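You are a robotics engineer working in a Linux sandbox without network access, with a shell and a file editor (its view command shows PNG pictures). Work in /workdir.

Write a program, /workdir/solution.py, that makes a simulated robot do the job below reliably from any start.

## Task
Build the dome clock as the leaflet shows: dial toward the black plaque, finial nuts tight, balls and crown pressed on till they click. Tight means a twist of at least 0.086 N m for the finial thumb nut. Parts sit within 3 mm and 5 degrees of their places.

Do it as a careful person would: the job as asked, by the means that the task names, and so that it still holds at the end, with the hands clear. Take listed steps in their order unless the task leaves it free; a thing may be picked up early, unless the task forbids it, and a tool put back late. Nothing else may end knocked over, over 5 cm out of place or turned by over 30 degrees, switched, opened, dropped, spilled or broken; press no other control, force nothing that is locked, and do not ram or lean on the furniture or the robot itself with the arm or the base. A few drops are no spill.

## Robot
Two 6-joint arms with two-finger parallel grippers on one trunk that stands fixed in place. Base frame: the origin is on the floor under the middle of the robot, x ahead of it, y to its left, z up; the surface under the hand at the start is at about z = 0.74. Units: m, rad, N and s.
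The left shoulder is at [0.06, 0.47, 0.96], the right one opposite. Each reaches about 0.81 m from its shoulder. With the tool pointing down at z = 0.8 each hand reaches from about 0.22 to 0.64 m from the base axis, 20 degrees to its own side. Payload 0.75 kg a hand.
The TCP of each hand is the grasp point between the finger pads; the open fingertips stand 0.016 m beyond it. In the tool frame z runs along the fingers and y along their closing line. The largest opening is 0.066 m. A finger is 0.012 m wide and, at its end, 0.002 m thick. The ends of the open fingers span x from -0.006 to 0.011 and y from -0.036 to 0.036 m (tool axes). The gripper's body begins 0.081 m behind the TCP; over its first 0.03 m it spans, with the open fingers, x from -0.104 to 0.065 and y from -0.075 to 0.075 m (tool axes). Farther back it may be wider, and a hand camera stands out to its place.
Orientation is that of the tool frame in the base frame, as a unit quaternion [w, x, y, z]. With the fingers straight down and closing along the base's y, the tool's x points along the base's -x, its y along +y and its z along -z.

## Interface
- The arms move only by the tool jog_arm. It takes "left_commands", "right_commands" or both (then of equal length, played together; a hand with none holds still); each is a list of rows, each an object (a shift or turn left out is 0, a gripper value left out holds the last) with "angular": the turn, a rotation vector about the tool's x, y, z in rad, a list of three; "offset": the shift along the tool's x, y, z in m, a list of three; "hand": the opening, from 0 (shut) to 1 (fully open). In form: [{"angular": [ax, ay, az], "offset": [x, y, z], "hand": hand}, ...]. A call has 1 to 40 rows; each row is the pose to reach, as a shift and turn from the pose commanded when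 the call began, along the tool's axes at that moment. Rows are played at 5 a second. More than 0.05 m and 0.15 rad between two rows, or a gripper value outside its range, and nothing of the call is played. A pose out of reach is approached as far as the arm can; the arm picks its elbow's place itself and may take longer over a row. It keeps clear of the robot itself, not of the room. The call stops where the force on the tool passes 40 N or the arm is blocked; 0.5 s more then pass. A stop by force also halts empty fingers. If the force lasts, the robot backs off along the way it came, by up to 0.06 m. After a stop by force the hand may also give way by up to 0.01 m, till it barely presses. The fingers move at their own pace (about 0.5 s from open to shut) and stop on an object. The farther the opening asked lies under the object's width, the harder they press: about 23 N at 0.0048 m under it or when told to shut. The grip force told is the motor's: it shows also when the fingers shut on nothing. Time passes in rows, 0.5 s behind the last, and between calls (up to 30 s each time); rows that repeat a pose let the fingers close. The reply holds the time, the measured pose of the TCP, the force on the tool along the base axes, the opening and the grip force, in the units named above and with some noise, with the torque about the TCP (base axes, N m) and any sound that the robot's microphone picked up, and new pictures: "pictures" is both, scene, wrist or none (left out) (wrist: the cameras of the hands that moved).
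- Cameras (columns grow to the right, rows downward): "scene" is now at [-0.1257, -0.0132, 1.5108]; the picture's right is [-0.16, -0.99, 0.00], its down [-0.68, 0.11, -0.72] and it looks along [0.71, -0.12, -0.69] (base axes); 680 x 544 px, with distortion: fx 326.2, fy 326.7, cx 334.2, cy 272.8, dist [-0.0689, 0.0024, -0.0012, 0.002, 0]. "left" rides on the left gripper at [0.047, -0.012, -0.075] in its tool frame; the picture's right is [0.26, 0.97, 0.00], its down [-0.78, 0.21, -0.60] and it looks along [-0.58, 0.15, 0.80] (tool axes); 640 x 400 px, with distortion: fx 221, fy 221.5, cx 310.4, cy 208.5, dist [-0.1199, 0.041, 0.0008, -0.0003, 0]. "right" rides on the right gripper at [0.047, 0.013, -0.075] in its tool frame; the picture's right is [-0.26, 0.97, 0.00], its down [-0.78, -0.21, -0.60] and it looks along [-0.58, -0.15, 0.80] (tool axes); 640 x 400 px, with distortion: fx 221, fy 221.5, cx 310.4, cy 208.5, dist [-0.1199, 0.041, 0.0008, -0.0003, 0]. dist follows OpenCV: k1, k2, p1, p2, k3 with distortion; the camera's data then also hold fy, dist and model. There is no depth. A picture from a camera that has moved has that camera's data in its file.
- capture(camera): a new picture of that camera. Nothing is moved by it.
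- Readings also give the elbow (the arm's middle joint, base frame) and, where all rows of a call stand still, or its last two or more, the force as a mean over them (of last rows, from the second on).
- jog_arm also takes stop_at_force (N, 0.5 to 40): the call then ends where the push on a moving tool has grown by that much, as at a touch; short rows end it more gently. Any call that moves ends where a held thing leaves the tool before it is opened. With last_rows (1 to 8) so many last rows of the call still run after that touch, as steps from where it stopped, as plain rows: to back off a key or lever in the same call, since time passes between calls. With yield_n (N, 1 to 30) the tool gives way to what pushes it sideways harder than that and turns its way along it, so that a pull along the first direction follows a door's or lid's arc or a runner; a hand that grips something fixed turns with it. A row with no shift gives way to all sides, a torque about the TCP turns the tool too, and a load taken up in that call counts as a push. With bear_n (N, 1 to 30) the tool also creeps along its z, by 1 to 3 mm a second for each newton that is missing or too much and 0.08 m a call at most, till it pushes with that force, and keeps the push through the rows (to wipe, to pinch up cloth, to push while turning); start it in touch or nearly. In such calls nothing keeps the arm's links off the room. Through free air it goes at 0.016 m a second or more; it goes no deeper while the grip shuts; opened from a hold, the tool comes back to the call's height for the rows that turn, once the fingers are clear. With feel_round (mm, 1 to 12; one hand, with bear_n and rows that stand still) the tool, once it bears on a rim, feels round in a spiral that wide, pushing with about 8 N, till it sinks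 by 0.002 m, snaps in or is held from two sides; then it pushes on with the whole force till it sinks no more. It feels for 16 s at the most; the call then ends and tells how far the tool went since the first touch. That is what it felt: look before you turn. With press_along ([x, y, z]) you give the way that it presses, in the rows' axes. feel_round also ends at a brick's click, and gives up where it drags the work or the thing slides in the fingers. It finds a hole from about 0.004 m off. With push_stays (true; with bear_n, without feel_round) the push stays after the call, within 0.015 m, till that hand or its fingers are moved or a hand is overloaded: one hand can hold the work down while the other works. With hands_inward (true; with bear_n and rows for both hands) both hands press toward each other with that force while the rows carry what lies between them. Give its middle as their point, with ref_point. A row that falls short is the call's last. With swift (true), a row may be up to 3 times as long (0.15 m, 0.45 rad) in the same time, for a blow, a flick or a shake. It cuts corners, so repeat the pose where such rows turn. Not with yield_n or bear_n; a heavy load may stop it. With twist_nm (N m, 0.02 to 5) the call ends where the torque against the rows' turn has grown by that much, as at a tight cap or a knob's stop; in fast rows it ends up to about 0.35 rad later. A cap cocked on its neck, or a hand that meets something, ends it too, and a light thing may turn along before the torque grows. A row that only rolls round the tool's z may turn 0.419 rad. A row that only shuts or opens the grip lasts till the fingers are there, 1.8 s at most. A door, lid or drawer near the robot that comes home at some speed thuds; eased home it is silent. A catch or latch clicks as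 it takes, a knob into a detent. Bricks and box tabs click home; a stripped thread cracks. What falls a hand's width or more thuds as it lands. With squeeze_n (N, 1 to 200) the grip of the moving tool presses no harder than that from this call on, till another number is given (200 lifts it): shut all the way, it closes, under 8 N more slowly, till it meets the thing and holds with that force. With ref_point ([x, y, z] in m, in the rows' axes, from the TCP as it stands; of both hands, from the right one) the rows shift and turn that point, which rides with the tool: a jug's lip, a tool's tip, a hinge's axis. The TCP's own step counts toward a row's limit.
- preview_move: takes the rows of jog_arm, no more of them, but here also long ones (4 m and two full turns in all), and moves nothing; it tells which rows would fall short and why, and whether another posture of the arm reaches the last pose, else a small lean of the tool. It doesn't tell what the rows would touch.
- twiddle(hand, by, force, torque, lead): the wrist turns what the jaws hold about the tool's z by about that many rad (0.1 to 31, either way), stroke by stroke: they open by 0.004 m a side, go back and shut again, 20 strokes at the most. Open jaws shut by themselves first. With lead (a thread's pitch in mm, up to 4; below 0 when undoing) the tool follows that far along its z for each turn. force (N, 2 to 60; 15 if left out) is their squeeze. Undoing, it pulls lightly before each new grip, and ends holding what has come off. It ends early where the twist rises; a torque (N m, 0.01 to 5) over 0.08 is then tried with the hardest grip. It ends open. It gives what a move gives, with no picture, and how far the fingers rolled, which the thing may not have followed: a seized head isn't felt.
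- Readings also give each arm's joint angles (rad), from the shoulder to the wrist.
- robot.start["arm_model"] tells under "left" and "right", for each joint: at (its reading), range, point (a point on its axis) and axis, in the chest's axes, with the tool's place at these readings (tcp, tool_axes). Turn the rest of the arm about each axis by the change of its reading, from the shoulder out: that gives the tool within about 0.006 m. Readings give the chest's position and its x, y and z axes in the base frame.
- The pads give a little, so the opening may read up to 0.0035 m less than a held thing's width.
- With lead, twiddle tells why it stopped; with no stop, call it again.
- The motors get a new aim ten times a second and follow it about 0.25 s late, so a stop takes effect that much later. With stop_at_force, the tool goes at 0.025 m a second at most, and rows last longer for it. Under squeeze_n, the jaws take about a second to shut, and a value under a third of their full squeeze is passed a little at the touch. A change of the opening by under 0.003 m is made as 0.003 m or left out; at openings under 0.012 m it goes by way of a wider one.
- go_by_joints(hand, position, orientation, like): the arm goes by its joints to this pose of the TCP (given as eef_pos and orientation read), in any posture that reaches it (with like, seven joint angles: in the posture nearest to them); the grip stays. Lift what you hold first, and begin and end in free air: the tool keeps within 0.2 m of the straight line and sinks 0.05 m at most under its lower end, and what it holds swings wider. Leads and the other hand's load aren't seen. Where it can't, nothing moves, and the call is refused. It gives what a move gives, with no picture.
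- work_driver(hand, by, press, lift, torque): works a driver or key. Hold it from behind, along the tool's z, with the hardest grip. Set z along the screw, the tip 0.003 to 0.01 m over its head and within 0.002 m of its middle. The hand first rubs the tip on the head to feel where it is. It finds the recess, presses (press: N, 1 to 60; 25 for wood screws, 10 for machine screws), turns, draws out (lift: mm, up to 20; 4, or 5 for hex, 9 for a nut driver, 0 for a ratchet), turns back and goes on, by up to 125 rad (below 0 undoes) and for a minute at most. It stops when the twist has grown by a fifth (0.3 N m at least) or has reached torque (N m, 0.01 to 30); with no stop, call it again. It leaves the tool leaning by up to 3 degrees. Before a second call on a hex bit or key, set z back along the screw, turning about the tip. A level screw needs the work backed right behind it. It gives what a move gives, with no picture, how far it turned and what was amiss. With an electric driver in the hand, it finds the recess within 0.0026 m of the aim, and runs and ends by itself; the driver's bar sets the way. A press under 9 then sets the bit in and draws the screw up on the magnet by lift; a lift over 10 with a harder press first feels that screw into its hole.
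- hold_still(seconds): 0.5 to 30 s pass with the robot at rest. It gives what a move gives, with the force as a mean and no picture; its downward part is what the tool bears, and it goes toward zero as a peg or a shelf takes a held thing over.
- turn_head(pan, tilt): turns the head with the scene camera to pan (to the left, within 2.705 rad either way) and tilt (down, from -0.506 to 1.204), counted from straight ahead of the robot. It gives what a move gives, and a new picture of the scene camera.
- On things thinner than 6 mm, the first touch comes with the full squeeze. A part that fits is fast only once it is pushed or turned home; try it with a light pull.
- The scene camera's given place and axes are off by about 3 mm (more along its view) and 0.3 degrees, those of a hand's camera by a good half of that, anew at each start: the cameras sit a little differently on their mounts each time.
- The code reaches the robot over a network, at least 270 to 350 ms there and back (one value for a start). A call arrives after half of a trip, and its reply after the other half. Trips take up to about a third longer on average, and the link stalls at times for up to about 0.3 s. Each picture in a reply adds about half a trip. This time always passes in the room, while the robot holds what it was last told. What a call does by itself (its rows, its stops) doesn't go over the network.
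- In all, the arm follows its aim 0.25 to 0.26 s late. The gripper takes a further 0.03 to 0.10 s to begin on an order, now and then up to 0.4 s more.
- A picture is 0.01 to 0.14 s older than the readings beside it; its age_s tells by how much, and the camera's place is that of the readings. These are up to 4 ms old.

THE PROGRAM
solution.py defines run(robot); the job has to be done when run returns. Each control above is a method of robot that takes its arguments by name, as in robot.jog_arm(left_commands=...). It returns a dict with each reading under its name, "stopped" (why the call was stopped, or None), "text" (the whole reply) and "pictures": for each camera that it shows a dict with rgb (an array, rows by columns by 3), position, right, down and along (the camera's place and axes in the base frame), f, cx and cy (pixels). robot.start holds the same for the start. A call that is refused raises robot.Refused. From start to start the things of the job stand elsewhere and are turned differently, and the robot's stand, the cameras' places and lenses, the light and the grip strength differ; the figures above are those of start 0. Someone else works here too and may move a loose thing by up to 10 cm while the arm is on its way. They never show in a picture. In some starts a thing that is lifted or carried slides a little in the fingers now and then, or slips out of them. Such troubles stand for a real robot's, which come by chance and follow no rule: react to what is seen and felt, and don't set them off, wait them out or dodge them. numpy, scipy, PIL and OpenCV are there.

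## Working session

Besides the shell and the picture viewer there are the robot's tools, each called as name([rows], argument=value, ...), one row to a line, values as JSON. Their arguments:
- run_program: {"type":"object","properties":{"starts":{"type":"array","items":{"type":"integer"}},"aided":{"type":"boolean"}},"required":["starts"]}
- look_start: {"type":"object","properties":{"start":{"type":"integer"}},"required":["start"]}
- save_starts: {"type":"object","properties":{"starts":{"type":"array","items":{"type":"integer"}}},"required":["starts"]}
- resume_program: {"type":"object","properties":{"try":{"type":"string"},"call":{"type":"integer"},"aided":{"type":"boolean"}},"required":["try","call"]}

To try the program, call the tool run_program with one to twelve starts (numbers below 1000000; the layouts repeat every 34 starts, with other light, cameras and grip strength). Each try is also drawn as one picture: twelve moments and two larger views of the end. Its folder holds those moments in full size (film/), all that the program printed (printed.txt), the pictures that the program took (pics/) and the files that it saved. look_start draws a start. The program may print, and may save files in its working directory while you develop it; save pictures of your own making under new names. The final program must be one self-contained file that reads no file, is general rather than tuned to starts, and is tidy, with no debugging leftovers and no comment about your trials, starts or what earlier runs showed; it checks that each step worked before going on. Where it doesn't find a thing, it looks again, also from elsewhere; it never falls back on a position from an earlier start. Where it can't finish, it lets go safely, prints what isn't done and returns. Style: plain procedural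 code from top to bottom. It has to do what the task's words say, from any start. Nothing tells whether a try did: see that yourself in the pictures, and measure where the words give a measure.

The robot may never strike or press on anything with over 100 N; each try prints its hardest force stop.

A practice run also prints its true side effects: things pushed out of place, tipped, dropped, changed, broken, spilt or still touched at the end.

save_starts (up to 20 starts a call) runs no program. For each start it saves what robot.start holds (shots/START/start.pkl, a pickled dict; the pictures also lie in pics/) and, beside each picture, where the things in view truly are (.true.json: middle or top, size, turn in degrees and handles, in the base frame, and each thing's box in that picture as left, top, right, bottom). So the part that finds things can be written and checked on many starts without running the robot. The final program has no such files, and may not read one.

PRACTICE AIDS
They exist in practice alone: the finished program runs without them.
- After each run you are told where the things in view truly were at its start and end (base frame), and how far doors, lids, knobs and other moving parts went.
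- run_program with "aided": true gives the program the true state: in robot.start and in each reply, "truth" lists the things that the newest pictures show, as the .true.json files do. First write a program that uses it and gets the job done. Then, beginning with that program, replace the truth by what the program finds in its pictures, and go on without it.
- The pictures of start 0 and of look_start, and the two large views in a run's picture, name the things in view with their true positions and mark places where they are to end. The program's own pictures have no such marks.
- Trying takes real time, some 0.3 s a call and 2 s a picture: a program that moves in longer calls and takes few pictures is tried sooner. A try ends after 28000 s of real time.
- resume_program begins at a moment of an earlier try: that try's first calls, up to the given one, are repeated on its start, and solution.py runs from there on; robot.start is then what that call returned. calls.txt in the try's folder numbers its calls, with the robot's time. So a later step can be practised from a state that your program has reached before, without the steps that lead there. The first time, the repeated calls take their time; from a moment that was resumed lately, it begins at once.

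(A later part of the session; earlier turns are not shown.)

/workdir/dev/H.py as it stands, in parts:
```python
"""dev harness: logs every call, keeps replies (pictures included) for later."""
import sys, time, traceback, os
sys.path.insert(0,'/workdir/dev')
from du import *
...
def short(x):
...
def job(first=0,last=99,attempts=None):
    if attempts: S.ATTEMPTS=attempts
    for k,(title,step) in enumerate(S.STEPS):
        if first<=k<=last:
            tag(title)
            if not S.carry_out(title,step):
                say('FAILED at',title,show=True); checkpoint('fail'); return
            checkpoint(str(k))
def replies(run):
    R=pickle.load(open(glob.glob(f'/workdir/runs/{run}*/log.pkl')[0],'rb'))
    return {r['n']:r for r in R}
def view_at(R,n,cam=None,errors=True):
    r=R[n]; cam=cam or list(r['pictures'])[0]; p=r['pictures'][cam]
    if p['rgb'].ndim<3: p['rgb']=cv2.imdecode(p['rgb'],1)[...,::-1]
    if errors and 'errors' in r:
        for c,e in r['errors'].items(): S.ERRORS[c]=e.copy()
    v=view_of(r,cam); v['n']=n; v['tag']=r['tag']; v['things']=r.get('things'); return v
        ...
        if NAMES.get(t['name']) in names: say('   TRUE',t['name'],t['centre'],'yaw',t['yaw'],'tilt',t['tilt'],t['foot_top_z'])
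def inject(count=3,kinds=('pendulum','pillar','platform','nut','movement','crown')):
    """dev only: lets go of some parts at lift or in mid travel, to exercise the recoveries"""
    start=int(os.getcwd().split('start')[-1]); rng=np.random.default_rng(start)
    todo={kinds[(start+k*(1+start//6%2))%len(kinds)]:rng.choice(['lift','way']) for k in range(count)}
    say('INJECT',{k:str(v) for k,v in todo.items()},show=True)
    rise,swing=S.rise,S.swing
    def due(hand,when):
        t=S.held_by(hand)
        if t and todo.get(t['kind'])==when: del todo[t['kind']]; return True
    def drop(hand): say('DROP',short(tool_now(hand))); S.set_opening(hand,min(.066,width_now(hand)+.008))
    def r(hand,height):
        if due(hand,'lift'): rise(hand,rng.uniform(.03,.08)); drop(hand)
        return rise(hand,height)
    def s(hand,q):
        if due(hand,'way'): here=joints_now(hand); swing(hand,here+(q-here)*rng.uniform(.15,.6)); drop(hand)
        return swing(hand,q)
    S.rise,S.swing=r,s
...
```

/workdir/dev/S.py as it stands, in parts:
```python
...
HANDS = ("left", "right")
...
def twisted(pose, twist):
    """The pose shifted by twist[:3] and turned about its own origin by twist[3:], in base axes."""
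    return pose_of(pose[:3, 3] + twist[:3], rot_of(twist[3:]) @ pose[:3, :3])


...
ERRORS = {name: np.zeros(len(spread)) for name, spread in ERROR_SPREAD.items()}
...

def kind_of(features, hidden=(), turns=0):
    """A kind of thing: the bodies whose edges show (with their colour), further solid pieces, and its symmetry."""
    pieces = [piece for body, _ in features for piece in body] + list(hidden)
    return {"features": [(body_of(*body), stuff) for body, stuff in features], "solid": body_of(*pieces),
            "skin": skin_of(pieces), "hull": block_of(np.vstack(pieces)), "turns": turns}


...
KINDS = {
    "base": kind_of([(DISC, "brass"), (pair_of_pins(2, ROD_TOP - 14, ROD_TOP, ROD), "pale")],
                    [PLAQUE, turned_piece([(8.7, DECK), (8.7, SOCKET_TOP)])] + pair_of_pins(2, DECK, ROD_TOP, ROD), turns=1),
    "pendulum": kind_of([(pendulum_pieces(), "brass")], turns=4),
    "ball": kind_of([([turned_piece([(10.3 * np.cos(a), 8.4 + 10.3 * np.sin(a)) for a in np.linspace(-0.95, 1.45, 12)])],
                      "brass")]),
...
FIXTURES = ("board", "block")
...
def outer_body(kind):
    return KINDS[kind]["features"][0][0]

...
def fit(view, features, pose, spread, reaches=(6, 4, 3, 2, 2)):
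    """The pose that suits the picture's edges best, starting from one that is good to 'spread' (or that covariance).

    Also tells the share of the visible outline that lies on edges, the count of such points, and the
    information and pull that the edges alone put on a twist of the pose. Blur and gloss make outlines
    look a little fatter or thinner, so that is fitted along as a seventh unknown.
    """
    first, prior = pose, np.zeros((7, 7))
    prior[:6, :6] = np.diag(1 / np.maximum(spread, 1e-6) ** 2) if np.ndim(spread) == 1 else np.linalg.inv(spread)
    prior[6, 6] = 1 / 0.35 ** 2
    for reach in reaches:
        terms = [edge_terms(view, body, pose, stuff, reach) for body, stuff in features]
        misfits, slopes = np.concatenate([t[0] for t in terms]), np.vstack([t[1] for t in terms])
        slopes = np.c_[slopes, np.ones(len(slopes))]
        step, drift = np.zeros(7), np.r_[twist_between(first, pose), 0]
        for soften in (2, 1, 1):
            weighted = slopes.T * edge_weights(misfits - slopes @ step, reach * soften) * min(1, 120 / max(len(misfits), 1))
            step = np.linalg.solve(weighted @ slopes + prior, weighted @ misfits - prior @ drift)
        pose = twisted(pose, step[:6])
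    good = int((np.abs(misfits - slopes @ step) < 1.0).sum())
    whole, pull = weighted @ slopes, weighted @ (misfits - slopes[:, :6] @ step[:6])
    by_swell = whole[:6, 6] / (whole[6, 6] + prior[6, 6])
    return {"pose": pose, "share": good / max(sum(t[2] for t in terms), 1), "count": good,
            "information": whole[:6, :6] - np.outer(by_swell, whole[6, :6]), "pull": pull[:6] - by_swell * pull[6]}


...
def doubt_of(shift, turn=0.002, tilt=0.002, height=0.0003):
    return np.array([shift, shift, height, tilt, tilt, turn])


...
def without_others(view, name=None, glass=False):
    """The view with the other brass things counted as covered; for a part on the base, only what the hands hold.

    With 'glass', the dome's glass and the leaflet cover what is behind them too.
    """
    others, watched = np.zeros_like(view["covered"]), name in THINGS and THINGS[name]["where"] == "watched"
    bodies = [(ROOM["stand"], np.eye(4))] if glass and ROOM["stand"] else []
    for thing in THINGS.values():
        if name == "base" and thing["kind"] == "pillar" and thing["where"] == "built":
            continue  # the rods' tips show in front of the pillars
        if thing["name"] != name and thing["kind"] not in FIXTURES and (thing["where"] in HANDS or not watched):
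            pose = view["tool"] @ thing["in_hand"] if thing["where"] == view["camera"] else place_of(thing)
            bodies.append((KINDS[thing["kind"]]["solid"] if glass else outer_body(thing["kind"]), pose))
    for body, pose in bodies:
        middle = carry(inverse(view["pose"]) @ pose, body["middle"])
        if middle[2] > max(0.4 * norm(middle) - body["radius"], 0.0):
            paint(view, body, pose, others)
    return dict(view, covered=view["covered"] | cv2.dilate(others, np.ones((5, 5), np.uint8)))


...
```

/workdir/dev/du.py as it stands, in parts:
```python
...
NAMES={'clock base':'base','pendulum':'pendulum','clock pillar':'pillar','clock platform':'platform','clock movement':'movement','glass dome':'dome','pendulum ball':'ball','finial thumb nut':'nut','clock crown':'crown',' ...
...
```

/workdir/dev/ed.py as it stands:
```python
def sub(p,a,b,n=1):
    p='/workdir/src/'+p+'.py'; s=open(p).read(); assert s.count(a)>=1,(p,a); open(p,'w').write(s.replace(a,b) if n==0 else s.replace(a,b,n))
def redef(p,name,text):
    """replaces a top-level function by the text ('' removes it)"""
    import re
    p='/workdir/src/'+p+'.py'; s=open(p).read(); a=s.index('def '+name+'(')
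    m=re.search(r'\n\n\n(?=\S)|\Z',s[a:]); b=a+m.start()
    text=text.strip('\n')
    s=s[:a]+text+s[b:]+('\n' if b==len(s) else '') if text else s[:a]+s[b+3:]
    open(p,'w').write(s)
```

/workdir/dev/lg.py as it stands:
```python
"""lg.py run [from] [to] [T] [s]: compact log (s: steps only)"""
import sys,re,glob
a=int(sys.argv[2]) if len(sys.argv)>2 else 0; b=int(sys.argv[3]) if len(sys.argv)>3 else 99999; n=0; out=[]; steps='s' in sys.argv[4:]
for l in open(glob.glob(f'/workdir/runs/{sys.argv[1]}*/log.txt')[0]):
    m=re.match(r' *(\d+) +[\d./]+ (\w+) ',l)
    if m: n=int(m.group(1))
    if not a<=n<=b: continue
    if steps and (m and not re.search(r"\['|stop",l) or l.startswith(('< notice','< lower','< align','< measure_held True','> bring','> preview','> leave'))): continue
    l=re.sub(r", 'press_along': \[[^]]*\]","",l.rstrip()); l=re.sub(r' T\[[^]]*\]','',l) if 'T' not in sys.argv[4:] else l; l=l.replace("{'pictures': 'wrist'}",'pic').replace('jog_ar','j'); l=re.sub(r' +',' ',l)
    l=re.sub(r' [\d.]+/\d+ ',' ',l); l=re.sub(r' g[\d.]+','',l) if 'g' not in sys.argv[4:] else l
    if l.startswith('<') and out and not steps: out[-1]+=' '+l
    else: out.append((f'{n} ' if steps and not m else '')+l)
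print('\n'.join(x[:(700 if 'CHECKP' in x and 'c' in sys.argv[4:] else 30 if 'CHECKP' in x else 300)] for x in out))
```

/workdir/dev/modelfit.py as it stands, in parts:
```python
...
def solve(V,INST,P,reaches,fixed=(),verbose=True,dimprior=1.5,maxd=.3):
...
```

View /workdir/tmp/v.png

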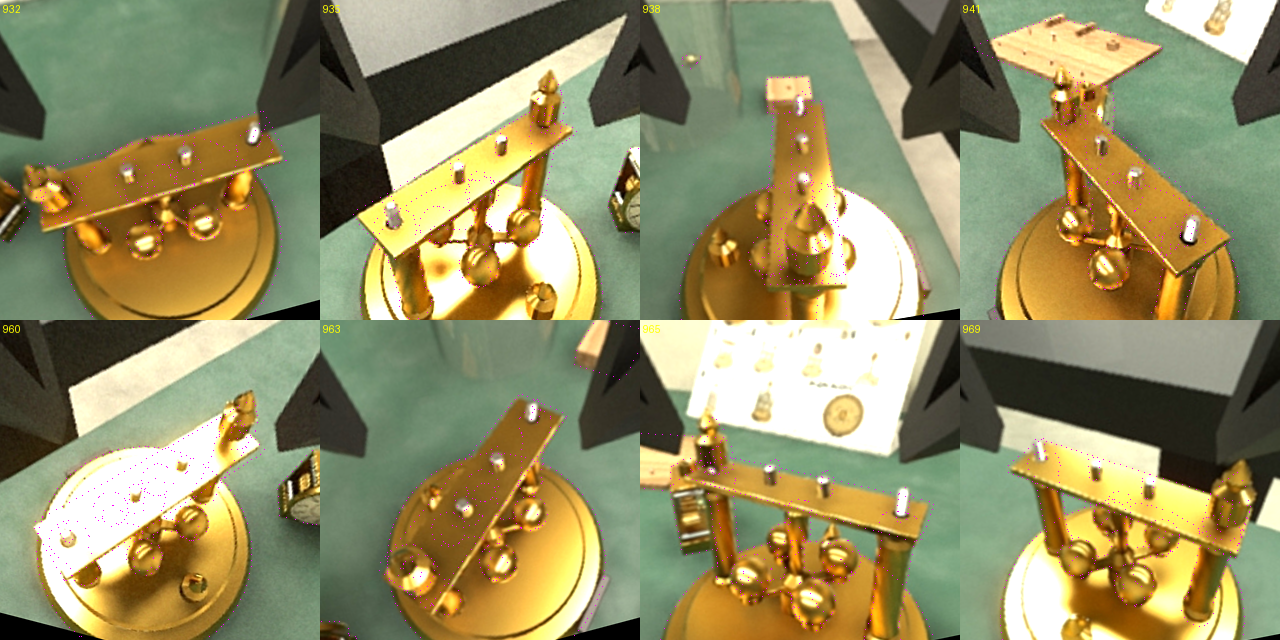

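```bash
cd /workdir/dev; cat > ../tmp/q4.py <<'E'
import sys; sys.path.insert(0,'/workdir/dev')
from H import *
def joint(views,features,pose,spread):
    for reach in (8,6,5,4,3,3,2):
        fits=[fit(v,features,pose,doubt_of(1e-6,1e-6,1e-6,1e-6),(reach,)) for v in views]
        pose=twisted(pose,np.linalg.solve(sum(f['information'] for f in fits)+np.diag(spread**-2),sum(f['pull'] for f in fits)))
    return pose
for run,name,ns in (('042_start389','platform',[932,935,938,941]),('042_start389','platform',[960,963,965,969]),('042_start397','movement',[1004,1008,1011,1014])):
    R=replies(run); ns=[next(m for m in sorted(R) if m>=n and R[m].get('pictures') and 'scene' not in R[m]['pictures']) for n in ns]
    for c,e in R[ns[-1]]['errors'].items(): S.ERRORS[c]=e.copy()
    views=[view_at(R,n,errors=False) for n in ns]; pose=R[ns[-1]]['things'][name][2]
    feats=[(outer_body(name),'any')]+KINDS[name]['features'][1:]
    sh=lambda p:[round(fit(v,feats,p,doubt_of(.0005,.005,.002,.0003),(3,2,2))['share'],2) for v in views]
    print(short(pose),sh(pose)); p=joint(views,feats,pose,doubt_of(.0015,.05,.003,.0005)); print(short(p),sh(p)); p=joint(views,feats,pose,doubt_of(.0015,.05,.03,.001)); print(short(p),sh(p))
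    print([(x['name'],x['centre'],x['yaw'],x['tilt']) for x in R[ns[-1]]['truth'] if NAMES.get(x['name']) in (name,'base')], short(R[ns[-1]]['things']['base'][2]))
E
python ../tmp/q4.py
```

```text
[311.6 -11.7 840.2]y87.1t0.0 [0.51, 0.71, 0.43, 0.55]
[311.1 -11.6 839.6]y87.3t0.0 [0.56, 0.72, 0.45, 0.58]
[311.1 -11.5 839.5]y87.3t0.3 [0.56, 0.7, 0.46, 0.56]
[('clock base', [0.311, -0.012, 0.796], -92.0, 0), ('clock platform', [0.312, -0.012, 0.844], -93.0, 0)] [310.3 -10.3 741.3]y-94.7t0.3
[311.7 -11.4 840.1]y87.7t0.0 [0.51, 0.47, 0.45, 0.64]
[311.8 -10.6 839.9]y87.8t0.2 [0.49, 0.43, 0.51, 0.64]
[311.6 -10.6 839.8]y87.8t0.6 [0.47, 0.41, 0.52, 0.64]
[('clock base', [0.311, -0.012, 0.796], -92.0, 0), ('clock platform', [0.312, -0.012, 0.844], -93.0, 0)] [310.5 -10.5 740.8]y-95.1t0.2
[347.6   1.4 841.6]y88.2t0.0 [0.49, 0.33, 0.19, 0.41]
[346.6   1.5 841.3]y88.4t0.2 [0.5, 0.43, 0.29, 0.38]
[346.2   1.3 841.3]y88.6t1.1 [0.5, 0.43, 0.22, 0.34]
[('clock base', [0.344, -0.003, 0.796], 94.0, 0), ('clock movement', [0.345, -0.003, 0.878], 94.0, 0)] [348.3   1.5 741. ]y94.6t0.1
```

```bash
cd /workdir/dev; python lg.py 042_start393 640 960 s | grep -v "measure_held\|> let_down" | cut -c1-130 | head -70; python lg.py 042_start393 1100 1400 s | grep -v "measure_held\|> let_down"| cut -c1-130 | head -50
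```

```text
647 > set_down ball 3 <l c0.8 lean15 lean36>
660 > examine_ball ball 3
662 < ball_pose None 0.00
666 < ball_pose None 0.00
669 < ball_pose [441.8 128.2 740. ]y0.0t0.0 0.09
672 < ball_pose [441.9 128.3 740. ]y0.0t0.0 0.13
674 < ball_pose [441.8 128.2 740. ]y0.0t0.0 0.21
674 < examine_ball ball 3:l [441.9 128.2 740.1]y0.0t0.0
674 > seat_part ball 3 pendulum [48] 0.0060 0.0750
678 > take ball 3 <l c0.8 lean15 lean15>
708 < let_down True miss [ 1.7 -1.2 0.4] short 0.1 q3 1.68
711 > examine pendulum 0.7679
717 < find_turn 2 [298. 20.9 768.8]y23.9t4.2
717 < examine [298. 20.9 768.8]y23.9t4.2
717 > press_on ball 3 0.0187 0
 728 j3 R [267.7 33.8 819.1] F[0.2, 2.5, 16.1] w0.0 ['heard: snap']
730 < press_on True
730 > examine pendulum 0.7679
738 < find_turn 2 [298.1 20.9 768.6]y25.0t4.5
738 < examine [298.1 20.9 768.6]y25.0t4.5
738 > examine_ball ball 4
741 < ball_pose None 0.00
743 < ball_pose None 0.00
747 < ball_pose [353.8 634.5 740. ]y0.0t0.0 0.21
747 < examine_ball ball 4:l [353.8 634.5 739.7]y0.0t0.0
747 > seat_part ball 4 pendulum [24] 0.0060 0.0750
750 > take ball 4 <l c1.1 lean0 lean0>
778 < let_down False miss [-1.1 -0.5 -0.6] short -1.8 q3 1.20
781 < find_turn 1 [298.3 21.5 768.7]y28.2t3.7
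790 < let_down False miss [-0.5 -0.4 -0.9] short -1.6 q3 1.20
793 < find_turn 1 [298.1 21.3 768.8]y32.2t3.6
802 < let_down False miss [-0.7 0.9 -1.7] short -1.5 q3 1.22
805 < find_turn 1 [297.4 21.2 768.6]y36.5t1.2
813 < let_down False miss [-1.5 0.3 -1.9] short -0.5 q3 1.22
816 < find_turn 1 [298. 21.1 768.8]y40.6t2.8
825 < let_down False miss [-1.1 -0.1 -1.3] short -1.2 q3 1.25
828 < find_turn 1 [298.4 21.2 769. ]y47.0t4.1
837 < let_down False miss [-2.1 1.5 -0.9] short -1.6 q3 1.26
840 < find_turn 1 [298.1 21.3 769.3]y55.5t4.1
849 < let_down False miss [-2.2 0.8 -0.8] short -1.7 q3 1.28
852 < find_turn 1 [298.2 21. 769.2]y54.9t4.2
858 < let_down False miss [-0.6 -1. -0.7] short -1.8 q3 1.29
861 < find_turn 1 [298.1 21. 769.3]y53.7t4.2
870 < let_down False miss [-0.1 0.1 -0.2] short -1.8 q3 1.27
873 < find_turn 1 [298. 21.6 769. ]y55.8t4.6
882 < let_down False miss [-2.3 -1.3 -1.1] short -1.7 q3 1.30
885 < find_turn 1 [298. 21.8 768.8]y64.4t4.1
894 < let_down False miss [-1.9 -0.7 -1.7] short -1.7 q3 1.30
897 < find_turn 1 [297.6 21.5 768.6]y67.0t2.1
904 < let_down False miss [-1.6 0. -6.9] short -0.7 q3 1.29
907 < find_turn 1 [298.2 21.6 768.7]y67.0t4.6
914 < let_down False miss [ 0.4 0.8 -2.8] short -2.0 q3 1.31
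917 < find_turn 1 [297.9 21.1 769. ]y70.1t3.7
923 < let_down False miss [ 4. 5.2 -9. ] short -1.6 q3 1.33
926 !! 926 At the balls: the ball doesn't go on.
926 > stand_back
930 > take_stock
932 > settle_base 1.0472
936 < find_rods base:l [298.1 20.9 740.2]y33.2t0.1
936 > search [1]
936 > examine pendulum 0.7679
944 < find_turn 2 [298.6 21.1 769.2]y70.5t4.3
944 < examine [298.6 21.1 769.2]y70.5t4.3
944 > seat_part ball 4 pendulum [24] 0.0060 0.0750
959 < let_down True miss [-3. -0.1 2.4] short -1.8 q3 1.31
1107 < let_down True miss [-0.5 0.8 -0.5] short 0.0 q3 1.55
1110 CHECKPOINT 5 1110 | base:
1110 ## the platform
1110 > settle_base 0.2618
1120 < find_rods base:l [298.3 21.3 740.1]y34.1t0.1
1120 > seat_part platform base [2] 0.0150 0.0700
1123 > take platform <l c0.5 lean0 lean0>
1149 < let_down False miss [-0.2 -0. -5.9] short 0.0 q3 1.28
1160 < let_down False miss [-0.2 0.4 -5.6] short 0.0 q3 1.28
1172 < let_down False miss [ 0.5 -1.3 -10.7] short 0.0 q3 1.26
1182 < let_down False miss [ -0.1 2.2 -13.6] short 0.0 q3 1.27
1191 < let_down False miss [-0.7 1.4 -9. ] short 0.0 q3 1.30
1202 < let_down False miss [-0.4 1. -5.2] short 0.0 q3 1.31
1212 < let_down False miss [-0.8 0.3 -9.4] short 0.0 q3 1.29
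1221 < let_down False miss [ 0.2 0.4 -14.4] short 0.0 q3 1.28
1230 < let_down False miss [ -0.6 0.6 -17.7] short 0.0 q3 1.28
1238 < let_down False miss [ 0.4 0.3 -17.7] short 0.0 q3 1.29
1249 < let_down False miss [-1.1 0.5 -4.5] short 0.0 q3 1.27
1257 < let_down False miss [ -0.5 -0.3 -16.6] short 0.0 q3 1.27
1265 < let_down False miss [ 0.3 1.1 -17. ] short 0.0 q3 1.27
1273 < let_down False miss [ -0.8 0.9 -17. ] short 0.0 q3 1.29
1276 !! 1276 At the platform: the platform doesn't go on.
1276 > stand_back
1278 > take_stock
1280 > settle_base 1.0472
1284 < find_rods base:l [297.2 23.4 739.9]y33.9t0.1
1284 > search [1]
1284 > settle_base 0.2618
1288 < find_rods base:l [297. 23.3 740.1]y33.9t0.1
1288 > seat_part platform base [2] 0.0150 0.0700
1290 go_by_0 L [ 337.4 320.3 1098.1] F[2.4, -1.3, 2.6] w0.0 stopped (left hand): the held thing left the tool; the commanded pose 
1290 !! 1290 At the platform: the platform slipped from the fingers.
1290 > stand_back
1293 > take_stock
1295 > settle_base 1.0472
1305 < find_rods base:l [297.1 23.3 740.5]y34.7t0.2
1305 > search [1]
1305 < find platform:l [325.8 294. 748. ]y54.6t0.0
1308 < find platform:l [325.9 293.2 748.1]y54.9t0.0
1308 > settle_base 0.2618
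1317 < find_rods base:l [297.3 23.4 740.4]y34.4t0.3
1317 > seat_part platform base [2] 0.0150 0.0700
1317 > take platform <l c6.5 lean0 lean0>
1331 > set_down platform <l c6.5 lean0 lean0>
1346 > take platform <l c2.2 lean0 lean0>
1371 < let_down True miss [-0.8 -0. -0.2] short 0.0 q3 1.29
1374 > examine platform 0.2094
1379 < find_turn 2 [297.9 23.6 838.4]y35.1t0.0
1379 < examine [297.9 23.6 838.4]y35.1t0.0
1379 CHECKPOINT 6 1379 | base:
```

```bash
cd /workdir/dev; python - <<'E'
from ed import *
sub('e_world','''    """The view with the other brass things counted as covered; for a part on the base, only what the hands hold.
''','''    """The view with the other brass things counted as covered; for a part on the base, only nuts and what the hands hold.
''')
sub('e_world','''        if thing["name"] != name and thing["kind"] not in FIXTURES and (thing["where"] in HANDS or not watched):
''','''        covers = thing["where"] in HANDS or thing["kind"] == "nut" or not watched
        if covers and thing["name"] != name and thing["kind"] not in FIXTURES:
''')
E
cat > ../solution.py <<'E'
import sys; sys.path.insert(0,'/workdir/dev')
from H import *
@guarded
def run(robot):
    start=int(os.getcwd().split('start')[-1])
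    inject(3)
    job(attempts=7)
E
python -c "import du,H"
```

```text
(no output)
```

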